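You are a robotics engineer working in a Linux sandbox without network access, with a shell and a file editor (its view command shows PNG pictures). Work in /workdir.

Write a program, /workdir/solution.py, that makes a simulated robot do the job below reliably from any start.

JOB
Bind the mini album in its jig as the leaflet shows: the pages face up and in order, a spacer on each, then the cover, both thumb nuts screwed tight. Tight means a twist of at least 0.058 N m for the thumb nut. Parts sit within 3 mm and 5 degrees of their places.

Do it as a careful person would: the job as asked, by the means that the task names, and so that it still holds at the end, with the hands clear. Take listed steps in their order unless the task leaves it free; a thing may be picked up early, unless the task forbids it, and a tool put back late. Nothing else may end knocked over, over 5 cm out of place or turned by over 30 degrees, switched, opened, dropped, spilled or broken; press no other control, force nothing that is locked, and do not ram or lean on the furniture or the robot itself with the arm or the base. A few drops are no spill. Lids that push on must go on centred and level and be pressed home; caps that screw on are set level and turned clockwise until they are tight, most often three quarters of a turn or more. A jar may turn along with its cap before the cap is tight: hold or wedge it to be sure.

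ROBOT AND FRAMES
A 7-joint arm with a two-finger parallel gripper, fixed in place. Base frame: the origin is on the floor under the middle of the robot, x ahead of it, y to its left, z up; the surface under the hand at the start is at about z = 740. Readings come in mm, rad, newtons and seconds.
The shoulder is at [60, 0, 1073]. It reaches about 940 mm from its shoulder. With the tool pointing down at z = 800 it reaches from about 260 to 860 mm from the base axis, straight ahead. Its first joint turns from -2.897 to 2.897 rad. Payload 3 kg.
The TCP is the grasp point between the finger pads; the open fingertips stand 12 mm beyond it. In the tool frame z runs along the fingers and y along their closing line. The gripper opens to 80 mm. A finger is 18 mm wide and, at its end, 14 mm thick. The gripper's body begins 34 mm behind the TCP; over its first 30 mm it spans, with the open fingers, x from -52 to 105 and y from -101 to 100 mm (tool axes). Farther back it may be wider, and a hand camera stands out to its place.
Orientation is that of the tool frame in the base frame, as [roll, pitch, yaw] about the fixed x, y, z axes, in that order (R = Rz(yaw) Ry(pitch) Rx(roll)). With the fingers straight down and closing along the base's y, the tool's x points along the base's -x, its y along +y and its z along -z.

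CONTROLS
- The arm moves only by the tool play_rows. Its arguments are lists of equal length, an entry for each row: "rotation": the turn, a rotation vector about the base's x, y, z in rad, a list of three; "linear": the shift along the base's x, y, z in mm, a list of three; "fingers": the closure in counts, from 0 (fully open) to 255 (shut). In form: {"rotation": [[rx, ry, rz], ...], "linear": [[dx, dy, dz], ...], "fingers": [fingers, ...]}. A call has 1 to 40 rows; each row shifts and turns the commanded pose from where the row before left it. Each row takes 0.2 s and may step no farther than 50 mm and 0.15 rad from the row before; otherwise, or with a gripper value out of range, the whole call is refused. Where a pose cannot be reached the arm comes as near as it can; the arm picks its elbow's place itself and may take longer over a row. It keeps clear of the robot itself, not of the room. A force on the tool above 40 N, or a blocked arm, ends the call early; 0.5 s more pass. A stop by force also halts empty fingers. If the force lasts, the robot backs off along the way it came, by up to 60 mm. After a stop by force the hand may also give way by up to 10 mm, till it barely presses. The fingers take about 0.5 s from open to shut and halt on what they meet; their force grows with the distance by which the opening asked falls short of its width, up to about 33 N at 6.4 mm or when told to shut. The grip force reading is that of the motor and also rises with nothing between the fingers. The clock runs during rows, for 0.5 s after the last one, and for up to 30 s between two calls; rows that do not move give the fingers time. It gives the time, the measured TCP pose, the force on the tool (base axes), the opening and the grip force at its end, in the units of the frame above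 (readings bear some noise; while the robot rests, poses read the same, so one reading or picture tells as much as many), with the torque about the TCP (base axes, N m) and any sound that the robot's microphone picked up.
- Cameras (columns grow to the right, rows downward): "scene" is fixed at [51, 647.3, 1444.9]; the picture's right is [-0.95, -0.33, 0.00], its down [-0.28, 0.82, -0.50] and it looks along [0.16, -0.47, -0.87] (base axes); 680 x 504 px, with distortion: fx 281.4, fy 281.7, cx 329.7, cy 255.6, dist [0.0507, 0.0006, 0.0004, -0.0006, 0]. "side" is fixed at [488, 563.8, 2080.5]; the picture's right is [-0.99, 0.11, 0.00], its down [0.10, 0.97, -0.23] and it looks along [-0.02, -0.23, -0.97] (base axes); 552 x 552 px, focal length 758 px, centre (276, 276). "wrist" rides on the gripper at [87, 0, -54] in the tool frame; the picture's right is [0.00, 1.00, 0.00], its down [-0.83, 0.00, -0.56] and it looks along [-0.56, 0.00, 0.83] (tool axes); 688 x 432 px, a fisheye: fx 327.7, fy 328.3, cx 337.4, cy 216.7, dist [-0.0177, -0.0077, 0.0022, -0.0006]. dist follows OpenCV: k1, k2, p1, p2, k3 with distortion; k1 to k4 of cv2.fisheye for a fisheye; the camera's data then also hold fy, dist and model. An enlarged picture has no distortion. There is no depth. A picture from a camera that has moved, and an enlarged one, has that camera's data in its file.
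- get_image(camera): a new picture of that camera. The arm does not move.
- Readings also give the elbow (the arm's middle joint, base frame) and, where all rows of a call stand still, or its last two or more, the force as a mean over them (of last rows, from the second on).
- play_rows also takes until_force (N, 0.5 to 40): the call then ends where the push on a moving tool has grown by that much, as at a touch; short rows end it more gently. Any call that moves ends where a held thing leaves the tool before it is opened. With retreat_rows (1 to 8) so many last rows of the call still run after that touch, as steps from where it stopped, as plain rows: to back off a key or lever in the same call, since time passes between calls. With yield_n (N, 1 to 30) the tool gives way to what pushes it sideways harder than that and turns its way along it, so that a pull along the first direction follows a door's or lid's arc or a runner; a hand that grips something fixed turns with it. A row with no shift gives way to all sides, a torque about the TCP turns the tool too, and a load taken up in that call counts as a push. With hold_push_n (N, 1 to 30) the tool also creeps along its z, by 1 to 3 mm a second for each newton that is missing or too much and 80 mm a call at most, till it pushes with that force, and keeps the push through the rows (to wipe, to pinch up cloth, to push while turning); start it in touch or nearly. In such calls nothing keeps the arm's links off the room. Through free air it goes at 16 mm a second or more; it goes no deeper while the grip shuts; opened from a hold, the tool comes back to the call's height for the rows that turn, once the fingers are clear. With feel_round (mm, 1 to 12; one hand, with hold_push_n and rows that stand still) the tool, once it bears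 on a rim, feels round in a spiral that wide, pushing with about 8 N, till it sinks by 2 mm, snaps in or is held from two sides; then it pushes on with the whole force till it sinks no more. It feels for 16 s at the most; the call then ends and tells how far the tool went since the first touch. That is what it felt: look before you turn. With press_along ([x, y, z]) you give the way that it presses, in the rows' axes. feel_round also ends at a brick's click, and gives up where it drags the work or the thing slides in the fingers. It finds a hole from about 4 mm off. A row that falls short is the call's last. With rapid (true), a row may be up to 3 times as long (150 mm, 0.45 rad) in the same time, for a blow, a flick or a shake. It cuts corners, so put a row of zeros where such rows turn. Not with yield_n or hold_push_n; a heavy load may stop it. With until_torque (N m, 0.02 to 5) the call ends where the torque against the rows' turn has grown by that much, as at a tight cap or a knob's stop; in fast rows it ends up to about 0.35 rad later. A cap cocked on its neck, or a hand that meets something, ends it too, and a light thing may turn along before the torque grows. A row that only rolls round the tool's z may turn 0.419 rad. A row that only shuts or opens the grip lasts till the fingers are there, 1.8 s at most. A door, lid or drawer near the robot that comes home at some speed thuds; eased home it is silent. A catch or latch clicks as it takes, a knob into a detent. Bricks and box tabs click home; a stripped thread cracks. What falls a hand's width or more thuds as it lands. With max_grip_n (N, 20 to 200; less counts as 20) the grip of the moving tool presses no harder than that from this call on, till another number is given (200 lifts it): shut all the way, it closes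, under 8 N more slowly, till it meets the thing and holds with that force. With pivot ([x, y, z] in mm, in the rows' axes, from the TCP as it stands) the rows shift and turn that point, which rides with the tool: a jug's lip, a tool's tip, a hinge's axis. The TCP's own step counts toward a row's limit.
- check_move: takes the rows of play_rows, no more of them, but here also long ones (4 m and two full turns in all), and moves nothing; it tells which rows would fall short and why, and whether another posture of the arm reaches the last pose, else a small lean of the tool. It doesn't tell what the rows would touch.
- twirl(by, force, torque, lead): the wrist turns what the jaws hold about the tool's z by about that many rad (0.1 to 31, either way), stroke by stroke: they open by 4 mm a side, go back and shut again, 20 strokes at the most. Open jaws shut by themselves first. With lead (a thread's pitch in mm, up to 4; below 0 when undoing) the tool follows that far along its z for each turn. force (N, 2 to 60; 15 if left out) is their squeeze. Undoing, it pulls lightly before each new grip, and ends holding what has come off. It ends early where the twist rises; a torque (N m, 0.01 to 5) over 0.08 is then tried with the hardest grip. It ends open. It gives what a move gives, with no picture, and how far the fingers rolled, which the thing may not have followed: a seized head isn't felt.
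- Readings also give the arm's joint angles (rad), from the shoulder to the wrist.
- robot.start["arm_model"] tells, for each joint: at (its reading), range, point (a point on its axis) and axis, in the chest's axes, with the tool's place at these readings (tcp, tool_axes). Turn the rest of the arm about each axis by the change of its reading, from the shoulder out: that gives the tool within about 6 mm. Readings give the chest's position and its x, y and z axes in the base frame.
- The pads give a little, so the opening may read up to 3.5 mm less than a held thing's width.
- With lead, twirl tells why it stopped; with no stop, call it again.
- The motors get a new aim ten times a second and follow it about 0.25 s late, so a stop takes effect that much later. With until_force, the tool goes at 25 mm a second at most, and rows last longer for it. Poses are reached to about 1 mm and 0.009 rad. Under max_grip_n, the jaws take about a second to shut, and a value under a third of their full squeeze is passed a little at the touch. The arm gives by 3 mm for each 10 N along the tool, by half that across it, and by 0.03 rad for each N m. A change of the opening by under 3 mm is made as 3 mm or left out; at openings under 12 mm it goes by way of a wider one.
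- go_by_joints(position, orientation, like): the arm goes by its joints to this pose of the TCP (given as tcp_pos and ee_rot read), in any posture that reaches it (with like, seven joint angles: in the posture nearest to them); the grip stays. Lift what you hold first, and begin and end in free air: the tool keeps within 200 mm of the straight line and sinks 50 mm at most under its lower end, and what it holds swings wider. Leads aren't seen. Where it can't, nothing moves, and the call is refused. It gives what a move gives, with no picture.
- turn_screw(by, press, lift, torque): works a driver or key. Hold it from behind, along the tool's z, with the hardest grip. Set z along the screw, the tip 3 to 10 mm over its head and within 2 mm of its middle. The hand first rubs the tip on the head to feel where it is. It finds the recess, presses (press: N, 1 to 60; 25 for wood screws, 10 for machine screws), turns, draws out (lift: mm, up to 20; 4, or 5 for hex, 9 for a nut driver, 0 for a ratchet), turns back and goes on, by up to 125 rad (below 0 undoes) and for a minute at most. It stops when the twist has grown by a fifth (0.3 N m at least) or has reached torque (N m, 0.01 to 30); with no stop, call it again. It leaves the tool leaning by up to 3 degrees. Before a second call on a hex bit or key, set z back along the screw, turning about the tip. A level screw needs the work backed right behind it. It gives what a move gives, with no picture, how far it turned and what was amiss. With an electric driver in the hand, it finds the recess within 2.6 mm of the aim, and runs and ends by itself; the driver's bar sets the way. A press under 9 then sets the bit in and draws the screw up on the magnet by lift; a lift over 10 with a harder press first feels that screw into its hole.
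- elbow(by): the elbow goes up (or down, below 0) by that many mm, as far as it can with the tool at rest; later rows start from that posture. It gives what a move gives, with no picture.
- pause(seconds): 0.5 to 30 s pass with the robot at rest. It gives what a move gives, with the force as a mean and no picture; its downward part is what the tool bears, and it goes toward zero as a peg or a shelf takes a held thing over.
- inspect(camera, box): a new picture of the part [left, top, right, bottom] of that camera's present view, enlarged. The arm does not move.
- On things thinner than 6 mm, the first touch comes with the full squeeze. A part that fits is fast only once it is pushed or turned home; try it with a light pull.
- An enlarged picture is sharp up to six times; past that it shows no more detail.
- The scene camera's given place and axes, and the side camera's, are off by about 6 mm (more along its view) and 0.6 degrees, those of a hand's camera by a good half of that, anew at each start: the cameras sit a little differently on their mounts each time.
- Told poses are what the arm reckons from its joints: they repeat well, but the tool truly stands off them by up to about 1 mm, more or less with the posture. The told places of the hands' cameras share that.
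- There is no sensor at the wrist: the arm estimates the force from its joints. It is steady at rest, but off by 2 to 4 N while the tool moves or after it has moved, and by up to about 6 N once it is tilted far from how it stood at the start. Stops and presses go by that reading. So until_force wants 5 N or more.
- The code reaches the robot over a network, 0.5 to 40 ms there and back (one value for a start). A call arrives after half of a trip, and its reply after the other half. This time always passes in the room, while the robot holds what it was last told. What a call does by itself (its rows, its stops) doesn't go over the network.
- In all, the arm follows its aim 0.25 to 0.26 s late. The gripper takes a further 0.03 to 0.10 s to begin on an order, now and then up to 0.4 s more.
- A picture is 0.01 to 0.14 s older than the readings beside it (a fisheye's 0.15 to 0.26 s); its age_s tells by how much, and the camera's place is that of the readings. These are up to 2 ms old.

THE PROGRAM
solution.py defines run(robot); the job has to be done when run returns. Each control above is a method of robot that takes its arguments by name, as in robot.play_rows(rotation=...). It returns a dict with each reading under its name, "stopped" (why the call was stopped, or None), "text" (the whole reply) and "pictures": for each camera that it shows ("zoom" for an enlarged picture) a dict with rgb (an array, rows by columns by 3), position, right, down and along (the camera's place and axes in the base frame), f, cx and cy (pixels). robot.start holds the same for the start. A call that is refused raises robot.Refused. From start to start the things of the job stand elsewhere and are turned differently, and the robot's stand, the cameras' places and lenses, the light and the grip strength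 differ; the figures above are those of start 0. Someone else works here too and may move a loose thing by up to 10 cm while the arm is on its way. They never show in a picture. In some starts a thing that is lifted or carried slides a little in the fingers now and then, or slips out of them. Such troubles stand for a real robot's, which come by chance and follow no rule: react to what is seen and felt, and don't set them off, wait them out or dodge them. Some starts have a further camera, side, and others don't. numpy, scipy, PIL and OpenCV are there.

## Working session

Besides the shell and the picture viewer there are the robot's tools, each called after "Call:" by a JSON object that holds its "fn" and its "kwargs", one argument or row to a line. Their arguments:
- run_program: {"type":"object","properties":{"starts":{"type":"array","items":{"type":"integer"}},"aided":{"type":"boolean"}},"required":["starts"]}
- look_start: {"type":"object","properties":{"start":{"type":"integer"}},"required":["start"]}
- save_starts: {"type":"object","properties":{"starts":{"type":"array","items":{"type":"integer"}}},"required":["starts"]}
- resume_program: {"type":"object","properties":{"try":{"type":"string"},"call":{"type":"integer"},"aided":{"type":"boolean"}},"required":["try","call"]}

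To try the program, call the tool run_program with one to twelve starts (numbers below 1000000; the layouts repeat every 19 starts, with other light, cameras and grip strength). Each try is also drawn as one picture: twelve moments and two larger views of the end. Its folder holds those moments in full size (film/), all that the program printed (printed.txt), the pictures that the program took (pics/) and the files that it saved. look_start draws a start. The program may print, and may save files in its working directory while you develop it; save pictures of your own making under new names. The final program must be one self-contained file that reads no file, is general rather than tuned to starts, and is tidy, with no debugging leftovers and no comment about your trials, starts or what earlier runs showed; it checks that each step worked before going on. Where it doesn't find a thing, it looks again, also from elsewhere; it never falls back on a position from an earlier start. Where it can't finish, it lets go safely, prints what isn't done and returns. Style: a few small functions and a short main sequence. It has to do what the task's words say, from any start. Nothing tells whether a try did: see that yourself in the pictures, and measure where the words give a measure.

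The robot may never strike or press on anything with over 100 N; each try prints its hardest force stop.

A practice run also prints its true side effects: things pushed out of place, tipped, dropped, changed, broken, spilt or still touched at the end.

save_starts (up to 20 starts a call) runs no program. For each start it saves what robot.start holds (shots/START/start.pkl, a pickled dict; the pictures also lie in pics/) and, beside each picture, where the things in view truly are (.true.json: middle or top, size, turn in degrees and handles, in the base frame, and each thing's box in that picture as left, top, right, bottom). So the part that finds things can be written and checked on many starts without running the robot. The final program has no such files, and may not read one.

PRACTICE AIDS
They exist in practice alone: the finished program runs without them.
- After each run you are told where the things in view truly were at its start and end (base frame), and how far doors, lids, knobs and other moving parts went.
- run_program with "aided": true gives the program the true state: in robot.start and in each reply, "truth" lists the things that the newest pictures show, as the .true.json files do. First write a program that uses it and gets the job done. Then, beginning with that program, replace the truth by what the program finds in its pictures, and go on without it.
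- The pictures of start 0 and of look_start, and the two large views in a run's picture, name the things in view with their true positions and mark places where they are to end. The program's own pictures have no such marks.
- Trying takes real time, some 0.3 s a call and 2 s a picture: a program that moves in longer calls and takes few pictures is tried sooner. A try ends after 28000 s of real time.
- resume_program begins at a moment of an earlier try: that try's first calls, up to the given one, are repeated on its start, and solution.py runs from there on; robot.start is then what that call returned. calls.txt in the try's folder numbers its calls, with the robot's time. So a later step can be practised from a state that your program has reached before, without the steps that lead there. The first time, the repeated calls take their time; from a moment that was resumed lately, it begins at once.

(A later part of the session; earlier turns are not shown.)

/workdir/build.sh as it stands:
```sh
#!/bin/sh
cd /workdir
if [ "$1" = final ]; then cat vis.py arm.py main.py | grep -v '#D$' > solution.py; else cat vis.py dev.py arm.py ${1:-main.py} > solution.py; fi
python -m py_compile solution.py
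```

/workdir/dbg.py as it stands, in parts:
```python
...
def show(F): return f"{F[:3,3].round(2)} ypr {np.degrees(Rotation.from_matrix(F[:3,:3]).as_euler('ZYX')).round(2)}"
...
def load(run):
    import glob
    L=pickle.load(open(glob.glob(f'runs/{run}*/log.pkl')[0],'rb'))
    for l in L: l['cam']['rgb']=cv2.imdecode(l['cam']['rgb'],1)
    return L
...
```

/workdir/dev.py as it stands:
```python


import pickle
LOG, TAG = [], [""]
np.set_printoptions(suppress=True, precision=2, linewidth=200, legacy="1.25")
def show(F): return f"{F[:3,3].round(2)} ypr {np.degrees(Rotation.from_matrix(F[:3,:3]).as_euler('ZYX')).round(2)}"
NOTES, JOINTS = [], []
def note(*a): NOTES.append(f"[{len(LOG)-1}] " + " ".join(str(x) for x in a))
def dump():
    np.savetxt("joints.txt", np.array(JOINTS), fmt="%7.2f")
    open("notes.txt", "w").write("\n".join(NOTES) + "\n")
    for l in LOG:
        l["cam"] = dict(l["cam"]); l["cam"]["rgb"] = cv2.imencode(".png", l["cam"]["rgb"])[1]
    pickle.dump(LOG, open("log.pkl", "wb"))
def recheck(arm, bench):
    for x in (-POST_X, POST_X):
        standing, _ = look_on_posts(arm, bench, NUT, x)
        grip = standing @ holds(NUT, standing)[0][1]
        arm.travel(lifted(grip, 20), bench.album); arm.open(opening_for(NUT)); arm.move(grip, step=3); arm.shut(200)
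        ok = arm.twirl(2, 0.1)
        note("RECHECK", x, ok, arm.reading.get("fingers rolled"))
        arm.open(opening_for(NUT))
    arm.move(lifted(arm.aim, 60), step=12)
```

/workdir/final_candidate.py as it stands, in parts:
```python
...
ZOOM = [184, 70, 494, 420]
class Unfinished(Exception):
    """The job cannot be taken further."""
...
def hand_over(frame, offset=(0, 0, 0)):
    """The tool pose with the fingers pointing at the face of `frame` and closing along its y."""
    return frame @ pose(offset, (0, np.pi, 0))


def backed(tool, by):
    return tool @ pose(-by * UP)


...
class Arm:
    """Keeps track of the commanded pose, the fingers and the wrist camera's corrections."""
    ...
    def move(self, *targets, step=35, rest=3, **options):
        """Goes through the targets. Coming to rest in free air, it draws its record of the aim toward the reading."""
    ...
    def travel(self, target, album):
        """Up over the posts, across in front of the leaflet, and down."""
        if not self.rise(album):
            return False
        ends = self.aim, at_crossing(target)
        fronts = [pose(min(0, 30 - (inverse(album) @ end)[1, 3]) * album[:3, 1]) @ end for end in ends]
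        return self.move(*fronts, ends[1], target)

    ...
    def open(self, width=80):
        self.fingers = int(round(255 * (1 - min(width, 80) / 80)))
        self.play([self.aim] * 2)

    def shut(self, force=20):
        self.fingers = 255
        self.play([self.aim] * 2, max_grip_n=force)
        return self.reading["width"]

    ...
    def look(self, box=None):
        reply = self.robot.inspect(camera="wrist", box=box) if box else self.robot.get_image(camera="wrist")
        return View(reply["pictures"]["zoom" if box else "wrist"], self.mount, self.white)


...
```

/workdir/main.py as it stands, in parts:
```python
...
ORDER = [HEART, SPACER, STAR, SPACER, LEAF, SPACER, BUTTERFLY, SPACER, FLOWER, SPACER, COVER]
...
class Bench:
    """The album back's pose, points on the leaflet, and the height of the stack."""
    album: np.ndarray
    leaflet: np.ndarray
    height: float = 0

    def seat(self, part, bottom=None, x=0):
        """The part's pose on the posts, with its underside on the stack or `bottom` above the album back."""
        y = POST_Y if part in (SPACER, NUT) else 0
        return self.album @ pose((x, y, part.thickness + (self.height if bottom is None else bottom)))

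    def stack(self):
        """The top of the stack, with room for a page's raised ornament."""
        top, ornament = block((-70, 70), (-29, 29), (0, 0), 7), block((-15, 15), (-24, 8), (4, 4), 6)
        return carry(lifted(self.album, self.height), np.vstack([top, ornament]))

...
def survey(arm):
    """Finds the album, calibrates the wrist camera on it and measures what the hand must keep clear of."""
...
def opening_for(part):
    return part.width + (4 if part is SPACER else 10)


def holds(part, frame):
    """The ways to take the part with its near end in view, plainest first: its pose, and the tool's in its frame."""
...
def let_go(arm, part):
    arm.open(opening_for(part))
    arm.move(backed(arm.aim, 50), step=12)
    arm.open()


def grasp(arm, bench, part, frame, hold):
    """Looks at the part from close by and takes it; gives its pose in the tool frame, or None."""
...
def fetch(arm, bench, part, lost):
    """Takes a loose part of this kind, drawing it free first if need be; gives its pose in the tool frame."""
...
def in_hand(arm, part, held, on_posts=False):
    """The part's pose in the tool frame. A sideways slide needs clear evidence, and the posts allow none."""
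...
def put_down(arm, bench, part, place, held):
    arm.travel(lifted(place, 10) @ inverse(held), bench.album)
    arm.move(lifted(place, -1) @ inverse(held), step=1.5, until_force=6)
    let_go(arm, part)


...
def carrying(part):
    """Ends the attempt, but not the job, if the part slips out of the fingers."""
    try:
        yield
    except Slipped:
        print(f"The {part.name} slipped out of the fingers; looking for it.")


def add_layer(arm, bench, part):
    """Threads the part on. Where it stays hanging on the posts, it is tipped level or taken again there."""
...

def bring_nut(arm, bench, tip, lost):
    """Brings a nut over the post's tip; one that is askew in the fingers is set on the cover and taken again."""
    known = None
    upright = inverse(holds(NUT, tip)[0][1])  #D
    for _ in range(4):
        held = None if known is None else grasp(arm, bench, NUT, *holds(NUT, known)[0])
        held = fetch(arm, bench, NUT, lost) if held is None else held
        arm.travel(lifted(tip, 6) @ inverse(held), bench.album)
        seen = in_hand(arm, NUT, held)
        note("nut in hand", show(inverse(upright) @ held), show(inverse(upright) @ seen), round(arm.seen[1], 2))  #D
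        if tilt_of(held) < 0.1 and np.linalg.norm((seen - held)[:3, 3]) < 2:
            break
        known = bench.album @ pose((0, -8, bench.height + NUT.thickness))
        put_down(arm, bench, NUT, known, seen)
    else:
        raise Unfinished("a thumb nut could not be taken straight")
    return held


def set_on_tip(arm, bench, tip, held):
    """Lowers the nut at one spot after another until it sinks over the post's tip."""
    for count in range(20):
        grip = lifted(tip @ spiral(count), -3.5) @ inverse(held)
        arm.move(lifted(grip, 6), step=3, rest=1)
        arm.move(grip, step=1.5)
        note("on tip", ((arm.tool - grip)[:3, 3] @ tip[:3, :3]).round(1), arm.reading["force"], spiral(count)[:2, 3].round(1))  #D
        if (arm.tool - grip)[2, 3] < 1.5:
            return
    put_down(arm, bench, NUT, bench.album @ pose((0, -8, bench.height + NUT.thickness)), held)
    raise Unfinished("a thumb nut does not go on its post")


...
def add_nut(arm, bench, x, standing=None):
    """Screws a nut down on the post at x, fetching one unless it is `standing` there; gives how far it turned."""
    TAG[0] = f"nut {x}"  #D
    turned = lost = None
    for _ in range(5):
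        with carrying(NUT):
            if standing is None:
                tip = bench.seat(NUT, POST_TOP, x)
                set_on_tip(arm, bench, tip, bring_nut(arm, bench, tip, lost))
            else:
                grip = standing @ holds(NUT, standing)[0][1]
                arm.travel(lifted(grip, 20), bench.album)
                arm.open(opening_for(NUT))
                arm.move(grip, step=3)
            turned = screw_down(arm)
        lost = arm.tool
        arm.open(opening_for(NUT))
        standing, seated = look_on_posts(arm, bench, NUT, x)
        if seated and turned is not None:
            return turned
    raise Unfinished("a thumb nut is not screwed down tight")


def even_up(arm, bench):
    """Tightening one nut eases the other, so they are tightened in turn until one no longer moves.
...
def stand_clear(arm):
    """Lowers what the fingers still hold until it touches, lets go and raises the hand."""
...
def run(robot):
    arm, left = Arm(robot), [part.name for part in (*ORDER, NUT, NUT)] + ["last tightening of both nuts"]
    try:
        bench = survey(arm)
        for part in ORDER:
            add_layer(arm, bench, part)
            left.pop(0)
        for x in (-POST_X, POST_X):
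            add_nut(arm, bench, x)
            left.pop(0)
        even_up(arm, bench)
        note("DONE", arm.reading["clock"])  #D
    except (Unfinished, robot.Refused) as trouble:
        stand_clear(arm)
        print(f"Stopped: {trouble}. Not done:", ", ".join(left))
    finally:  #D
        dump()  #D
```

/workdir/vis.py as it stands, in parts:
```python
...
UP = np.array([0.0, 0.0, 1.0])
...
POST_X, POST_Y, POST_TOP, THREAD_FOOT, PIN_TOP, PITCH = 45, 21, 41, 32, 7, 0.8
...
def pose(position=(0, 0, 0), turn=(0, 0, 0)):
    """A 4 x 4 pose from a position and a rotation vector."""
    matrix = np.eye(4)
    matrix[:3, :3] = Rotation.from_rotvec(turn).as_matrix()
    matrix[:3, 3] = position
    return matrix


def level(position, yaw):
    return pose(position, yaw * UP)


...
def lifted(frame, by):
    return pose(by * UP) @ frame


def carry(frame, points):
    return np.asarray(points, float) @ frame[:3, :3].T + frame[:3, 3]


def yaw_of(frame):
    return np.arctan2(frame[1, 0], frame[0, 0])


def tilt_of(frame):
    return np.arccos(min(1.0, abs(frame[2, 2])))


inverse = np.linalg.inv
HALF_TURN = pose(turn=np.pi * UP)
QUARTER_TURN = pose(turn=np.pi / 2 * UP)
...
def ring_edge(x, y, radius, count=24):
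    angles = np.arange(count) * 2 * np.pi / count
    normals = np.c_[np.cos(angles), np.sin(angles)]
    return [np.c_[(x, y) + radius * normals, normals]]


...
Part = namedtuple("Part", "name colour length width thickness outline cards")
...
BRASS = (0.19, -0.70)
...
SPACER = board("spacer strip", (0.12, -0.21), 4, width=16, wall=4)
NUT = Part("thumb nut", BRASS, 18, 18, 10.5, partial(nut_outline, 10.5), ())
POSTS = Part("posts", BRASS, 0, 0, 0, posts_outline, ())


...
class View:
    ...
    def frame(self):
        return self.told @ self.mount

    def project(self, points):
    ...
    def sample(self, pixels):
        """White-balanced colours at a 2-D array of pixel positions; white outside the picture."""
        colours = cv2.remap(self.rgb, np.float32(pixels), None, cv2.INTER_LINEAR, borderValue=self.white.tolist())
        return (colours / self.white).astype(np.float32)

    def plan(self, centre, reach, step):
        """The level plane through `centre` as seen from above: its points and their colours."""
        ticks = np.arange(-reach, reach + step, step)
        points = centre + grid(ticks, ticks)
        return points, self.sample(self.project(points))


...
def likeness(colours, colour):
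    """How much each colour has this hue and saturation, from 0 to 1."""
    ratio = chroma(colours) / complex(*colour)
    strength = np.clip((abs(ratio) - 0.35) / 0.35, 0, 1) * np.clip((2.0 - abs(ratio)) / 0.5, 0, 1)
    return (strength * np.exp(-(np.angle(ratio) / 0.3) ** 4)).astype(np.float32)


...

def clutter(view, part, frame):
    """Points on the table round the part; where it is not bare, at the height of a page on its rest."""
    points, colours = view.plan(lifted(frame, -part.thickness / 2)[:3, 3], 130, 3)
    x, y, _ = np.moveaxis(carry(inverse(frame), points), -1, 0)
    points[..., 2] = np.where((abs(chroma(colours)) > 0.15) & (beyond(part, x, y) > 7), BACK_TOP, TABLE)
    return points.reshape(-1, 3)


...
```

View /workdir/v/a.png

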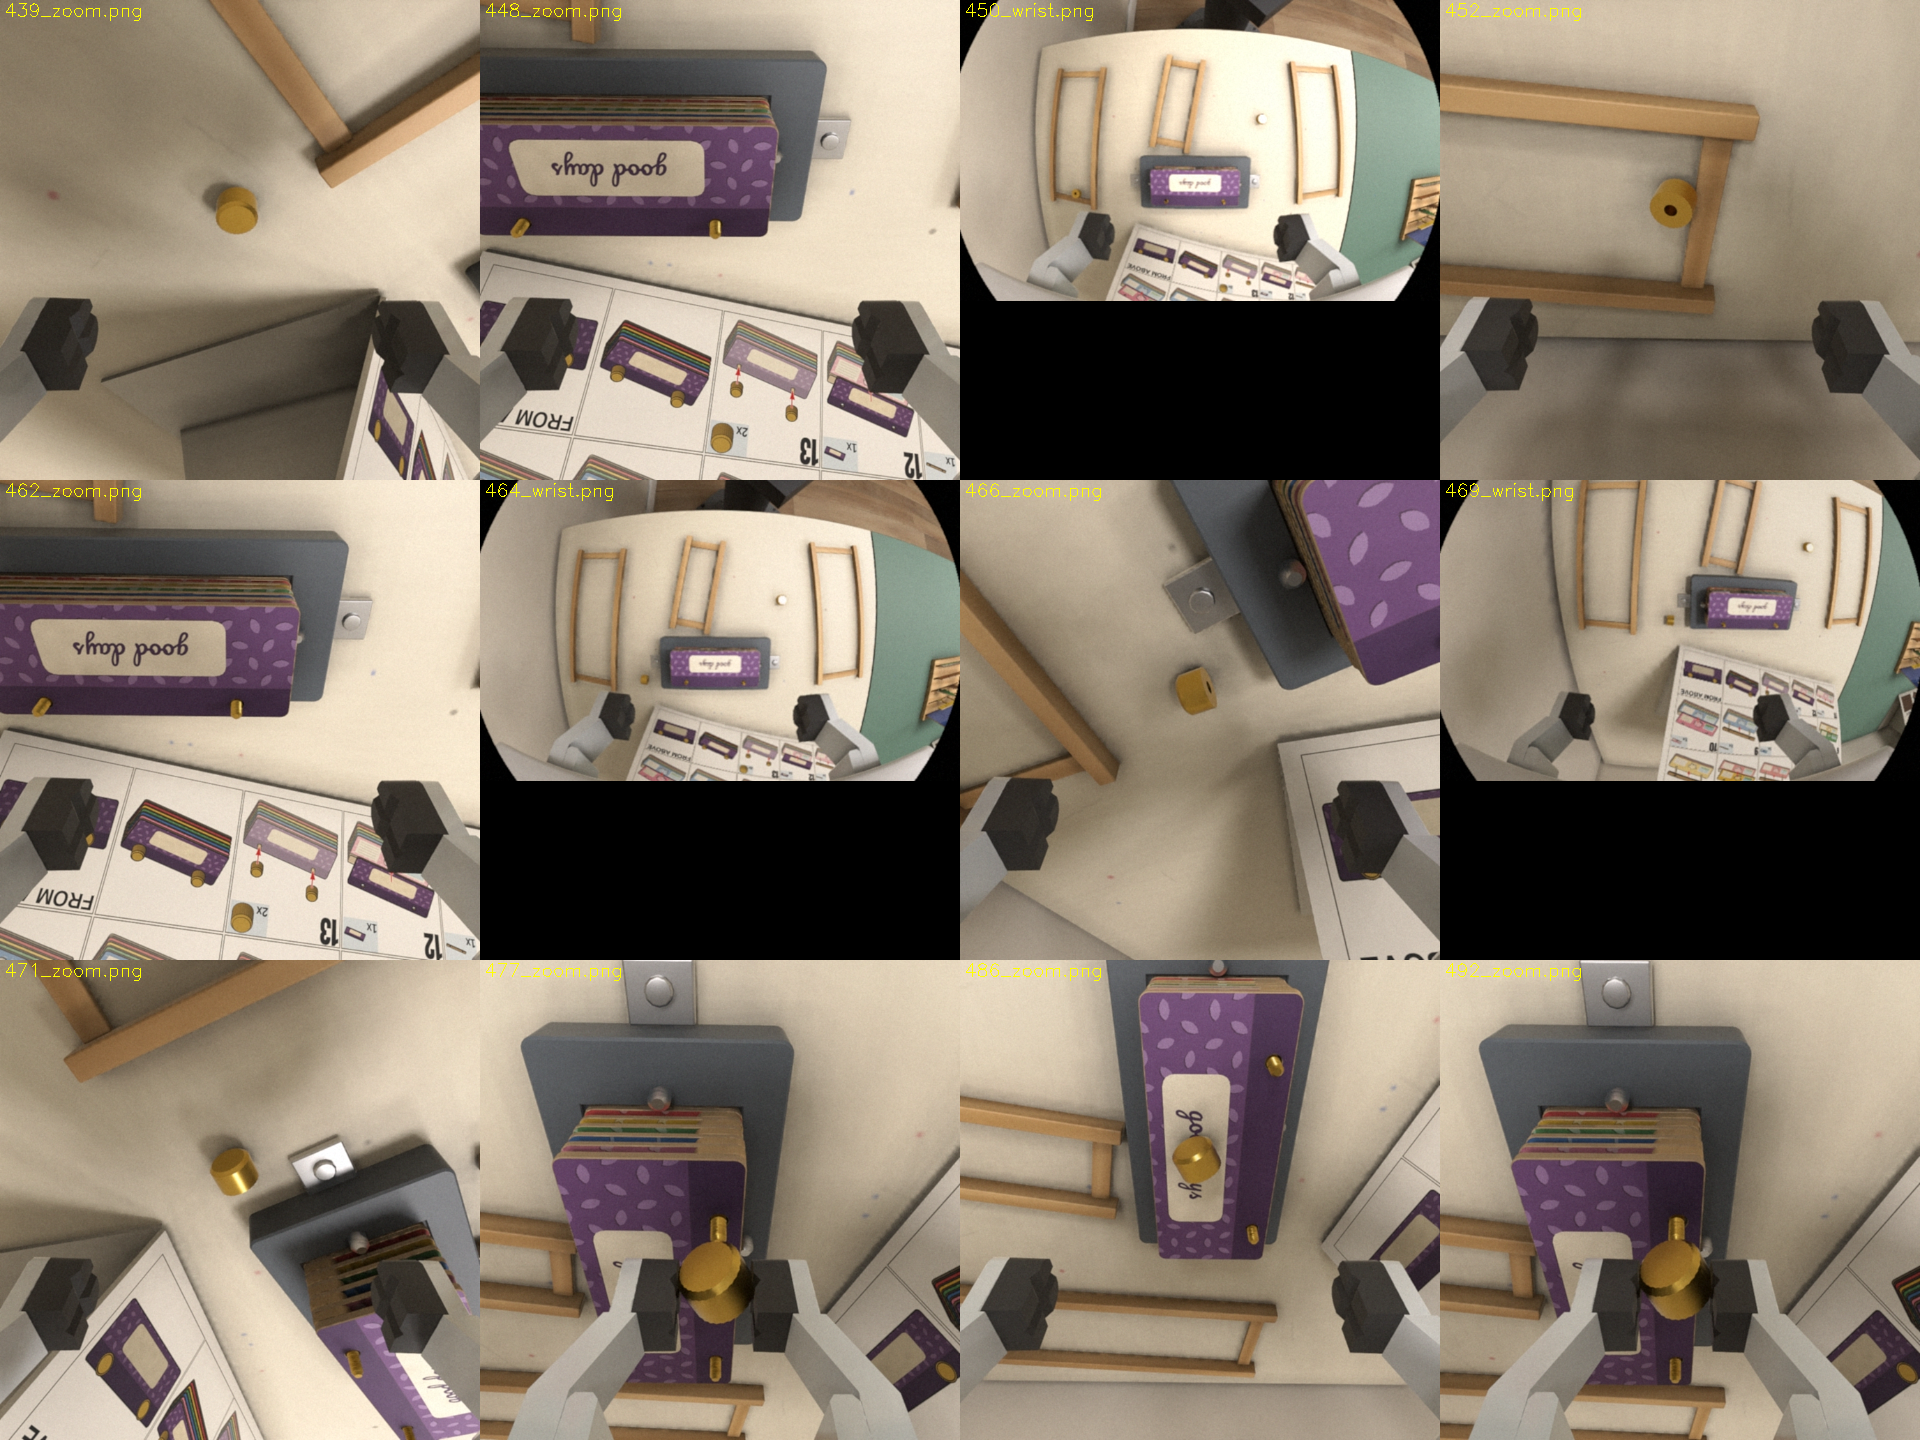

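```bash
cd /workdir; cat short.py; echo -----; cat drop.py; echo -----; diff main_v038.py main_drop.py | head -60; echo ----; cat dbg.py; cat mont.py; python - <<'EOF'
import json,glob
f=glob.glob('/workdir/shots/*/pics/*side.true.json')[0]
print([t for t in json.load(open(f))['things'] if 'nut' in t['name']])
EOF
```

```text
def run(robot):
    arm = Arm(robot)
    try:
        bench = survey(arm)
        for part in ORDER[:2]:
            add_layer(arm, bench, part)
    except (Unfinished, robot.Refused) as trouble:
        print(trouble)
    finally:
        dump()
-----


# practice only: opens the fingers for a moment during the first carry of each part
import random
RNG = random.Random()
DROP = dict(rows=None, done=set())
_play, _shut = Arm.play, Arm.shut
def shut(self, force=20):
    w = _shut(self, force)
    if TAG[0] not in DROP["done"] and w > 10:
        DROP["done"].add(TAG[0]); DROP["rows"] = RNG.uniform(0.12, 1.0); DROP["w"] = w; DROP["armed"] = True
    return w
_travel = Arm.travel
def travel(self, target, album):
    if not DROP.get("armed") or self.fingers != 255: return _travel(self, target, album)
    DROP["armed"] = False
    calls = []
    def fake(s, poses, **o): calls.append(poses); s.aim = poses[-1] if poses else s.aim; return True
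    aim = self.aim.copy(); Arm.play = fake; _travel(self, target, album); Arm.play = _play; self.aim = aim
    poses = [p for c in calls for p in c]
    k = max(2, int(DROP["rows"] * len(poses)))
    poses = (poses + [poses[-1]] * 3)[:k + 2]
    shifts, turns = [], []
    for t in poses:
        shifts.append((t[:3, 3] - self.aim[:3, 3]).tolist()); turns.append(Rotation.from_matrix(t[:3, :3] @ self.aim[:3, :3].T).as_rotvec().tolist()); self.aim = t
    loose = int(255 * (1 - (DROP["w"] + 5) / 80))
    self.reading = self.robot.play_rows(rotation=turns[-40:], linear=shifts[-40:], fingers=[255] * k + [loose] * 2)
    self.aim = self.tool; self.fingers = loose
    note("DROP", TAG[0], round(DROP["rows"], 2), carry(inverse(album), poses[k][:3, 3]).round(), self.reading["text"].count("thud"))
    self.play([self.aim] * 3)
    raise Slipped
Arm.shut, Arm.travel = shut, travel
_survey = survey
def survey(arm):
    RNG.seed(int(sum(arm.robot.start["pictures"]["wrist"]["position"]) * 1000))
    return _survey(arm)
-----
3,4d2
< # ---- The job ----
< 
8c6
< SIDE_WALL = block((348, 348), (-300, 400), (-20, 260), 10)
---
> BENCH_SIDE = block((348, 348), (-300, 400), (-20, 260), 10)
10,11d7
< # Below their threads the posts are wider; a part that circles on its way down finds its way over that step.
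< HELIX = [pose((1.5 * np.cos(k * np.pi / 4), 1.5 * np.sin(k * np.pi / 4), 4 - k / 6)) for k in range(25)]
36c32
<         return np.vstack([self.leaflet, self.stack(), self.posts(), carry(self.album, np.vstack([JIG, SIDE_WALL]))])
---
>         return np.vstack([self.leaflet, self.stack(), self.posts(), carry(self.album, JIG), carry(self.album, BENCH_SIDE)])
38,39c34,35
<     def find_posts(self, view):
<         """The album back has play in its jig, so its pose is renewed where a view shows the posts well."""
---
>     def find_posts(self, view, enough):
>         """The album back has play in its jig, so its pose is renewed where a view shows enough of the posts."""
42c38
<         if share > 0.75:
---
>         if share > enough:
118c114
<     """The ways to take the part with its near end in view, plainest first: its pose, and the tool's in its frame."""
---
>     """The ways to take the part, plainest first: its pose, and the tool's pose in its frame."""
122c118,119
<     return [(frame, hand_over(turn, (x, 0, FINGERTIP - 3.5))) for x in (0, -14, -28) for turn in (np.eye(4), HALF_TURN)]
---
>     return [(frame, hand_over(turn, (x, 0, FINGERTIP - 3.5))) for x in (0, -14, 14, -28, 28)
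>             for turn in (np.eye(4), HALF_TURN)]
130,132c127,128
<     tried = sum(np.linalg.norm((tool - old)[:3, 3]) < 10 and abs(tool - old)[:3, :3].max() < 0.3 for old in failed)
<     strained = 5 * (abs(wrist_twist(tool)) > 2.7) + 20 * (not in_reach(tool))
<     return crowding + awkward + strained + 3 * (tried + bench.blocks(part, tool))
---
>     tried = sum(np.linalg.norm((tool - other)[:3, 3]) < 10 and abs(tool - other)[:3, :3].max() < 0.3 for other in failed)
>     return crowding + awkward + 3 * (tried + bench.blocks(part, tool)) + 5 * (abs(wrist_twist(tool)) > 2.7) + 20 * (not in_reach(tool))
164,168c160
<     view = arm.look(ZOOM)
<     frame, share = fit(part, view, frame, STANDING if part is NUT else LOOSE, WIDE)
<     if part is NUT and share < 0.3:
<         spot = search(NUT, view, frame[:3, 3], 30, 1)[0][1]
<         frame, share = fit(NUT, view, level(spot[:3, 3], yaw_of(frame)), STANDING, WIDE)
---
>     frame, share = fit(part, arm.look(ZOOM), frame, STANDING if part is NUT else LOOSE, WIDE)
176,177c168
<     force = 200 if part in (SPACER, NUT) else 20
<     if np.linalg.norm((arm.tool - grip)[:3, 3]) < 2.7 and abs(arm.shut(force) - part.width) < 3.5:
---
>     if np.linalg.norm((arm.tool - grip)[:3, 3]) < 2.7 and abs(arm.shut(200 if part in (SPACER, NUT) else 20) - part.width) < 3.5:
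190c181
<         arm.move(lifted(touch, 18), lifted(touch, -12), step=1.5, until_force=6)
---
>         arm.move(lifted(touch, 18), lifted(touch, -12), step=2.5, until_force=6)
211d201
<         arm.untangle()
232c222
----
from vis import *
import vis; vis.note=print
import pickle
np.set_printoptions(suppress=True,precision=2,linewidth=200)
def show(F): return f"{F[:3,3].round(2)} ypr {np.degrees(Rotation.from_matrix(F[:3,:3]).as_euler('ZYX')).round(2)}"
def overlay(part,view,F,reach=0.5,scale=1,im=None):
    if im is None: im=cv2.resize(view.camera['rgb'],None,fx=scale,fy=scale,interpolation=cv2.INTER_CUBIC)
    P=np.vstack(part.outline(carry(inverse(F),view.frame[:3,3])))[:,:3]
    for u in view.project(carry(F,P)): cv2.circle(im,tuple(int(x) for x in np.round(((u+.5)*scale-.5)*16)),12,(255,255,255),-1,cv2.LINE_AA,4)
    for u in match_edges(part,view,F,reach)[1]: cv2.circle(im,tuple(int(x) for x in np.round(((u+.5)*scale-.5)*16)),12,(0,255,0),-1,cv2.LINE_AA,4)
    return im
def save(n,im): cv2.imwrite(n,np.ascontiguousarray(im[:,:,::-1]))
def load(run):
    import glob
    L=pickle.load(open(glob.glob(f'runs/{run}*/log.pkl')[0],'rb'))
    for l in L: l['cam']['rgb']=cv2.imdecode(l['cam']['rgb'],1)
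    return L
def view_of(l): return View(l['cam'],l['mount'],l['white'])
from dbg import *
import sys
ims=[];cache={}
for a in sys.argv[1:]:
    r,k=a.split(':'); cache.setdefault(r,None)
    if cache[r] is None: cache[r]=load(r)
    i=cache[r][int(k)]['cam']['rgb']
    if i.shape[0]==432: i=i[:400,144:544]
    i=cv2.resize(i,(480,480),interpolation=cv2.INTER_AREA if i.shape[0]>480 else cv2.INTER_CUBIC); cv2.putText(i,a,(4,16),0,.55,(255,255,0),1,cv2.LINE_AA); ims.append(i)
while len(ims)>4 and len(ims)%4: ims.append(ims[0]*0)
save('v/a.png',np.vstack([np.hstack(ims[i:i+4]) for i in range(0,len(ims),4)]))
[{'name': 'thumb nut', 'centre': [106.0, 447.0, 746.0], 'size': [18.0, 18.0, 12.0], 'yaw': 7.0, 'tilt': 0, 'foot_top_z': [740.0, 752.0], 'box': [338, 303, 350, 316]}, {'name': 'thumb nut', 'centre': [230.0, 586.0, 746.0], 'size': [18.0, 18.0, 12.0], 'yaw': -69.0, 'tilt': 0, 'foot_top_z': [740.0, 752.0], 'box': [293, 412, 305, 425]}]
```

```bash
cd /workdir; python - <<'EOF'
s=open('vis.py').read()
old='''def clutter(view, part, frame):'''
new='''def brass_spot(view, place):
    """The pixels of the largest patch of brass near this place."""
    points, colours = view.plan(place, 25, 0.25)
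    labels, _ = label(cv2.medianBlur(likeness(colours, BRASS), 5) > 0.5)
    return view.project(points[labels == np.bincount(labels[labels > 0], minlength=2)[1:].argmax() + 1])


def hole_evidence(view, middle):
    """Above 0 where the face of the nut that the view shows has, or lacks, a dark hole as this pose foretells."""
    sight = carry(inverse(middle), view.frame[:3, 3])
    facing = sight[2] / np.linalg.norm(sight)
    rings = [np.insert(radius * COMPASS, 2, np.copysign(6, facing), 1) for radius in (1.2, 5.5)]
    hole, face = np.median(view.sample(view.project(carry(middle, rings))).mean(2), 1)
    return facing * np.clip(hole / face - 0.7, -0.3, 0.3)


def lie_of_nut(views, spot):
    """How a nut near this spot lies: the point under it, with x toward its closed face, and its quarter turns
    from upright. None if no nut is there."""
    patches = [brass_spot(view, lifted(spot, 7)[:3, 3]) for view in views]
    if min(map(len, patches)) < 1500:
        return None

    def errors(middle):
        outlines = [view.project(carry(middle, NUT_RIMS)) for view in views]
        return np.ravel([(one @ COMPASS.T).max(0) - (other @ COMPASS.T).max(0) for one, other in zip(outlines, patches)])

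    rated = []
    for quarters, yaw in [(0, 0), (2, 0), (1, 0), (1, 1.6), (1, 3.1), (1, -1.6)]:
        tipped = pose((0, 0, 9 if quarters == 1 else 6), (0, quarters * np.pi / 2, 0))
        best = least_squares(lambda x: errors(spot @ level([*x[:2], 0], x[2]) @ tipped), (0, 0, yaw), loss="soft_l1")
        foot = spot @ level([*best.x[:2], 0], best.x[2] * (quarters == 1))
        evidence = sum(hole_evidence(view, foot @ tipped) for view in views)
        note("   lie", quarters, np.round(best.x, 2), round(np.mean(abs(best.fun)), 2), round(evidence, 2))  #D
        rated.append((np.mean(abs(best.fun)) - 5 * evidence, foot, quarters))
    return min(rated, key=itemgetter(0))[1:]


def clutter(view, part, frame):'''
s=s.replace(old,new)
old='''POSTS = Part("posts", BRASS, 0, 0, 0, posts_outline, ())
'''
new=old+'''COMPASS = ring_edge(0, 0, 1)[0][:, 2:]
NUT_RIMS = np.vstack([np.insert(radius * COMPASS, 2, z, 1) for radius, z in ((9, -6), (9, 4.5), (7.5, 6))])
'''
s=s.replace(old,new)
open('vis.py','w').write(s)

s=open('main.py').read()
s=s.replace('''    """The album back's pose, points on the leaflet, and the height of the stack."""
    album: np.ndarray
    leaflet: np.ndarray
    height: float = 0
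''','''    """The album back's pose, points on the leaflet, the height of the stack, and whether a nut may lie tipped."""
    album: np.ndarray
    leaflet: np.ndarray
    height: float = 0
    nut_fell: bool = False

    def spot(self):
        """A free place on the cover."""
        return self.album @ pose((0, -8, self.height))
''')
s=s.replace('''    force = 200 if part in (SPACER, NUT) else 20
    if np.linalg.norm((arm.tool - grip)[:3, 3]) < 2.7 and abs(arm.shut(force) - part.width) < 3.5:
''','''    force, leeway = 200 if part in (SPACER, NUT) else 20, 8 if part is NUT else 3.5
    if np.linalg.norm((arm.tool - grip)[:3, 3]) < 2.7 and abs(arm.shut(force) - part.width) < leeway:
''')
a=s.index('def bring_nut'); b=s.index('def set_on_tip')
s=s[:a]+'''def shift_nut(arm, bench, take, leave):
    """Takes the nut on the cover with the tool at one pose and lets go of it at the other."""
    arm.travel(backed(take, 30), bench.album)
    arm.open(opening_for(NUT))
    arm.move(take, step=3)
    arm.shut(200)
    arm.move(lifted(take, 10), lifted(leave, 10), leave, step=3)
    let_go(arm, NUT)


def set_upright(arm, bench):
    """Rolls the nut on the cover a quarter turn at a time until it stands; gives its pose, or None if it is gone."""
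    spot = bench.spot()
    for _ in range(5):
        views = []
        for turn in (QUARTER_TURN, np.eye(4)):
            arm.travel(hand_over(spot @ turn, (0, 0, 70)), bench.album)
            views.append(arm.look(ZOOM))
        foot, quarters = lie_of_nut(views, spot) or (None, 0)
        note("LIE", quarters, foot is not None and show(inverse(spot) @ foot))  #D
        if not quarters:
            return None if foot is None else lifted(foot, NUT.thickness)
        turn = np.eye(4) if foot[:3, 0] @ spot[:3, 1] > 0 else HALF_TURN
        shift_nut(arm, bench, *(hand_over(place @ turn, (0, 0, 17)) for place in (foot, spot)))
        shift_nut(arm, bench, *(hand_over(spot, (6 * way, 0, 17)) @ pose(turn=(0, 0.7 * way, 0)) for way in (1, -1)))
    raise Unfinished("a thumb nut could not be set upright")


def bring_nut(arm, bench, tip, lost):
    """Brings a nut over the post's tip. One that is askew in the fingers, or may have tipped over in a fall,
    is set upright on the cover and taken again."""
    standing, upright = None, False
    for _ in range(5):
        held = None if standing is None else grasp(arm, bench, NUT, *holds(NUT, standing)[0])
        upright = held is not None or not bench.nut_fell
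        held = fetch(arm, bench, NUT, lost) if held is None else held
        if upright and tilt_of(held) < 0.1 and arm.reading["width"] > NUT.width - 4:
            arm.travel(lifted(tip, 6) @ inverse(held), bench.album)
            seen = in_hand(arm, NUT, held)
            note("nut in hand", (seen - held)[:3, 3].round(2), round(arm.seen[1], 2))  #D
            if np.linalg.norm((seen - held)[:3, 3]) < 2:
                return held
            held = seen
        put_down(arm, bench, NUT, lifted(bench.spot(), NUT.thickness), held)
        standing = set_upright(arm, bench)
        bench.nut_fell |= standing is None
    raise Unfinished("a thumb nut could not be taken straight")


'''+s[b:]
s=s.replace("    standing, upright = None, False\n","    standing = None\n")
s=s.replace('''    put_down(arm, bench, NUT, bench.album @ pose((0, -8, bench.height + NUT.thickness)), held)
''','''    put_down(arm, bench, NUT, lifted(bench.spot(), NUT.thickness), held)
''')
s=s.replace('''        if seated and turned is not None:
            return turned
''','''        if seated and turned is not None:
            return turned
        bench.nut_fell |= standing is None
''')
open('main.py','w').write(s)
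EOF
cat > stage.py <<'EOF'


# practice only: tips nuts over on purpose and collects views of them
import random
RNG = random.Random()

def true_nuts(arm):
    t = arm.robot.get_image(camera="wrist").get("truth")
    t = t if isinstance(t, list) or t is None else t.get("things", t)
    return [(x["centre"], x["yaw"], x["tilt"]) for x in t or [] if "nut" in x["name"]]

def two_views(arm, bench, what):
    spot, views = bench.spot(), []
    TAG[0] = what
    for turn in (QUARTER_TURN, np.eye(4)):
        arm.travel(hand_over(spot @ turn, (0, 0, 70)), bench.album)
        views.append(arm.look(ZOOM))
        LOG[-1]["spot"] = spot
    found = lie_of_nut(views, spot)
    note("STAGED", what, found and (found[1], show(inverse(spot) @ found[0])))
    TAG[0] = "stage"
    return found

def stage(arm, bench, quarters):
    spot = bench.spot()
    held = fetch(arm, bench, NUT, None)
    origin = arm.tool @ held
    put_down(arm, bench, NUT, lifted(spot, NUT.thickness), held)
    two_views(arm, bench, "lie 0 0")
    up = hand_over(spot, (0, 0, 17))
    roll = [hand_over(spot, (6 * way, 0, 17)) @ pose(turn=(0, 0.7 * way, 0)) for way in (1, -1)]
    shift_nut(arm, bench, *roll)
    foot = two_views(arm, bench, "lie 1 180")[0]
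    foot = level(foot[:3, 3], yaw_of(spot))
    for _ in range(2):
        yaw = RNG.uniform(0.2, 2.9)
        shift_nut(arm, bench, hand_over(foot, (0, 0, 17)), hand_over(spot @ pose(turn=yaw * UP), (0, 0, 17)))
        foot = level(two_views(arm, bench, f"lie 1 {np.degrees(yaw) + 180:.0f}")[0][:3, 3], yaw_of(spot) + yaw)
    shift_nut(arm, bench, hand_over(foot, (0, 0, 17)), up)
    if quarters == 2:
        shift_nut(arm, bench, *roll)
        foot = level(two_views(arm, bench, "lie 2 0")[0][:3, 3], yaw_of(spot))
    else:
        foot = spot
    tool = hand_over(foot, (0, 0, 17))
    arm.travel(backed(tool, 30), bench.album); arm.open(28); arm.move(tool, step=3); arm.shut(200)
    put_down(arm, bench, NUT, origin, held)
    note("LEFT", quarters, show(origin))
    bench.nut_fell = True
    return arm.tool

def run(robot):
    arm = Arm(robot)
    RNG.seed(int(sum(robot.start["pictures"]["wrist"]["position"]) * 1000))
    try:
        bench = survey(arm)
        for part in ORDER:
            add_layer(arm, bench, part)
        note("STACKED", arm.reading["clock"])
        pickle.dump((bench.album, bench.leaflet, bench.height, arm.mount, arm.white), open("state.pkl", "wb"))
        first = RNG.choice((1, 2))
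        for x, quarters in ((-POST_X, first), (POST_X, 3 - first)):
            with carrying(NUT):
                stage(arm, bench, quarters)
            bench.nut_fell = True
            add_nut(arm, bench, x)
        even_up(arm, bench)
        note("DONE", arm.reading["clock"])
    except (Unfinished, robot.Refused) as trouble:
        stand_clear(arm)
        print("Stopped:", trouble)
    finally:
        dump()
EOF
cat main.py stage.py > main_stage.py; ./build.sh main_stage.py; grep -n "def add_nut" -A26 main.py
```

```text
428:def add_nut(arm, bench, x, standing=None):
429-    """Screws a nut down on the post at x, fetching one unless it is `standing` there; gives how far it turned."""
430-    TAG[0] = f"nut {x}"  #D
431-    turned = lost = None
432-    for _ in range(5):
433-        with carrying(NUT):
434-            if standing is None:
435-                tip = bench.seat(NUT, POST_TOP, x)
436-                set_on_tip(arm, bench, tip, bring_nut(arm, bench, tip, lost))
437-            else:
438-                grip = standing @ holds(NUT, standing)[0][1]
439-                arm.travel(lifted(grip, 20), bench.album)
440-                arm.open(opening_for(NUT))
441-                arm.move(grip, step=3)
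442-            turned = screw_down(arm)
443-        lost = arm.tool
444-        arm.open(opening_for(NUT))
445-        standing, seated = look_on_posts(arm, bench, NUT, x)
446-        if seated and turned is not None:
447-            return turned
448-        bench.nut_fell |= standing is None
449-    raise Unfinished("a thumb nut is not screwed down tight")
450-
451-
452-def even_up(arm, bench):
453-    """Tightening one nut eases the other, so they are tightened in turn until one no longer moves.
454-    The fingers can roll a little on a nut that stands still, which the later rounds allow for."""
```

```bash
cd /workdir; grep -c "def stage" solution.py; grep -c "def set_upright" solution.py
```

```text
1
1
```

Call:
{"fn": "run_program", "kwargs": {
  "starts": [224,225,231],
  "aided": true
}}

```text
start 224: the program ran to its end; ended at 1463 s after 598 calls; force stops 0; side effects: none; picture: runs/050_start224/film.png
truly, at the start (base frame, mm): heart page middle [383.0, -209.0, 755.0], turned -139.0 degrees; spacer strip middle [174.0, -274.0, 754.0], turned -127.0 degrees; star page middle [10.0, -488.0, 755.0], turned -141.0 degrees; spacer strip middle [202.0, -295.0, 754.0], turned -127.0 degrees; leaf page middle [326.0, -140.0, 755.0], turned -142.0 degrees; spacer strip middle [229.0, -315.0, 754.0], turned -127.0 degrees; butterfly page middle [131.0, -621.0, 755.0], turned -135.0 degrees; spacer strip middle [256.0, -336.0, 754.0], turned -127.0 degrees; flower page middle [440.0, -279.0, 755.0], turned -143.0 degrees; spacer strip middle [283.0, -357.0, 754.0], turned -127.0 degrees; album cover middle [71.0, -554.0, 753.0], turned -137.0 degrees; thumb nut middle [307.0, -540.0, 746.0], turned -48.0 degrees; thumb nut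 middle [106.0, -351.0, 746.0], turned 149.0 degrees; page rest middle [71.0, -554.0, 746.0], turned -138.0 degrees
truly, at the end (base frame, mm): heart page middle [293.0, -454.0, 762.0], turned -135.0 degrees; spacer strip middle [308.0, -467.0, 786.0], turned -135.0 degrees; star page middle [293.0, -453.0, 768.0], turned -135.0 degrees; spacer strip middle [308.0, -468.0, 781.0], turned -135.0 degrees; leaf page middle [293.0, -453.0, 774.0], turned -135.0 degrees; spacer strip middle [308.0, -468.0, 775.0], turned -135.0 degrees; butterfly page middle [293.0, -453.0, 780.0], turned -135.0 degrees; spacer strip middle [308.0, -468.0, 763.0], turned -135.0 degrees; flower page middle [293.0, -453.0, 785.0], turned -135.0 degrees; spacer strip middle [308.0, -468.0, 769.0], turned -135.0 degrees; album cover middle [293.0, -453.0, 790.0], turned -135.0 degrees; thumb nut middle [277.0, -500.0, 797.0], turned -99.0 degrees; thumb nut middle [340.0, -436.0, 797.0], turned -28.0 degrees; album back middle [293.0, -453.0, 778.0], turned -135.0 degrees; spacer rest middle [229.0, -315.0, 746.0], turned -127.0 degrees; page rest middle [71.0, -554.0, 746.0], turned -138.0 degrees

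start 225: the program ran to its end; ended at 1371 s after 559 calls; force stops 0; side effects: none; picture: runs/050_start225/film.png
truly, at the start (base frame, mm): heart page middle [445.0, 432.0, 755.0], turned -27.0 degrees; spacer strip middle [471.0, 156.0, 754.0], turned -34.0 degrees; star page middle [620.0, 52.0, 755.0], turned -53.0 degrees; spacer strip middle [490.0, 185.0, 754.0], turned -34.0 degrees; leaf page middle [401.0, 354.0, 755.0], turned -30.0 degrees; spacer strip middle [509.0, 213.0, 754.0], turned -34.0 degrees; butterfly page middle [758.0, 167.0, 755.0], turned -47.0 degrees; spacer strip middle [528.0, 241.0, 754.0], turned -34.0 degrees; flower page middle [488.0, 511.0, 755.0], turned -31.0 degrees; spacer strip middle [546.0, 270.0, 754.0], turned -34.0 degrees; album cover middle [689.0, 110.0, 753.0], turned -49.0 degrees; thumb nut middle [636.0, 457.0, 746.0], turned 44.0 degrees; thumb nut middle [734.0, 384.0, 746.0], turned 55.0 degrees; spacer rest middle [509.0, 213.0, 746.0], turned -34.0 degrees; album back middle [630.0, 329.0, 778.0], turned -45.0 degrees; page rest middle [445.0, 432.0, 746.0], turned -29.0 degrees
truly, at the end (base frame, mm): heart page middle [630.0, 329.0, 762.0], turned -45.0 degrees; spacer strip middle [645.0, 343.0, 786.0], turned -45.0 degrees; star page middle [630.0, 329.0, 768.0], turned -45.0 degrees; spacer strip middle [645.0, 343.0, 781.0], turned -45.0 degrees; leaf page middle [630.0, 329.0, 774.0], turned -45.0 degrees; spacer strip middle [645.0, 343.0, 775.0], turned -45.0 degrees; butterfly page middle [630.0, 329.0, 780.0], turned -45.0 degrees; spacer strip middle [645.0, 343.0, 769.0], turned -45.0 degrees; flower page middle [630.0, 329.0, 785.0], turned -45.0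 degrees; spacer strip middle [645.0, 343.0, 763.0], turned -45.0 degrees; album cover middle [630.0, 329.0, 790.0], turned -45.0 degrees; thumb nut middle [614.0, 375.0, 797.0], turned -154.0 degrees; thumb nut middle [677.0, 311.0, 797.0], turned 59.0 degrees; album back middle [630.0, 329.0, 778.0], turned -45.0 degrees; page rest middle [445.0, 432.0, 746.0], turned -29.0 degrees; spacer rest middle [509.0, 213.0, 746.0], turned -34.0 degrees

start 231: the program ran to its end; ended at 1262 s after 500 calls; force stops 0; side effects: none; picture: runs/050_start231/film.png
truly, at the start (base frame, mm): heart page middle [-13.0, 483.0, 755.0], turned 13.0 degrees; spacer strip middle [180.0, 317.0, 754.0], turned -17.0 degrees; star page middle [410.0, 399.0, 755.0], turned -12.0 degrees; spacer strip middle [190.0, 350.0, 754.0], turned -17.0 degrees; leaf page middle [3.0, 395.0, 755.0], turned 10.0 degrees; spacer strip middle [200.0, 382.0, 754.0], turned -17.0 degrees; butterfly page middle [439.0, 577.0, 755.0], turned -6.0 degrees; spacer strip middle [209.0, 415.0, 754.0], turned -17.0 degrees; flower page middle [-30.0, 572.0, 755.0], turned 9.0 degrees; spacer strip middle [219.0, 448.0, 754.0], turned -17.0 degrees; album cover middle [425.0, 488.0, 753.0], turned -8.0 degrees; thumb nut middle [105.0, 447.0, 746.0], turned 7.0 degrees; thumb nut middle [230.0, 587.0, 746.0], turned -69.0 degrees; spacer rest middle [200.0, 382.0, 746.0], turned -17.0 degrees; album back middle [213.0, 528.0, 778.0], turned 0.0 degrees; page rest middle [-13.0, 483.0, 746.0], turned 11.0 degrees
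truly, at the end (base frame, mm): heart page middle [213.0, 528.0, 762.0], turned 0.0 degrees; spacer strip middle [213.0, 549.0, 786.0], turned 0.0 degrees; star page middle [213.0, 528.0, 768.0], turned 0.0 degrees; spacer strip middle [213.0, 549.0, 781.0], turned 0.0 degrees; leaf page middle [213.0, 528.0, 774.0], turned 0.0 degrees; spacer strip middle [213.0, 549.0, 775.0], turned 0.0 degrees; butterfly page middle [213.0, 528.0, 780.0], turned 0.0 degrees; spacer strip middle [213.0, 549.0, 763.0], turned 0.0 degrees; flower page middle [214.0, 528.0, 785.0], turned 0.0 degrees; spacer strip middle [213.0, 549.0, 769.0], turned 0.0 degrees; album cover middle [214.0, 528.0, 790.0], turned 0.0 degrees; thumb nut middle [258.0, 549.0, 797.0], turned -172.0 degrees; thumb nut middle [168.0, 549.0, 797.0], turned -39.0 degrees; album back middle [213.0, 528.0, 778.0], turned 0.0 degrees; spacer rest middle [200.0, 382.0, 746.0], turned -17.0 degrees; page rest middle [425.0, 488.0, 746.0], turned -9.0 degrees
The star page slipped out of the fingers; looking for it.
The thumb nut slipped out of the fingers; looking for it.
```

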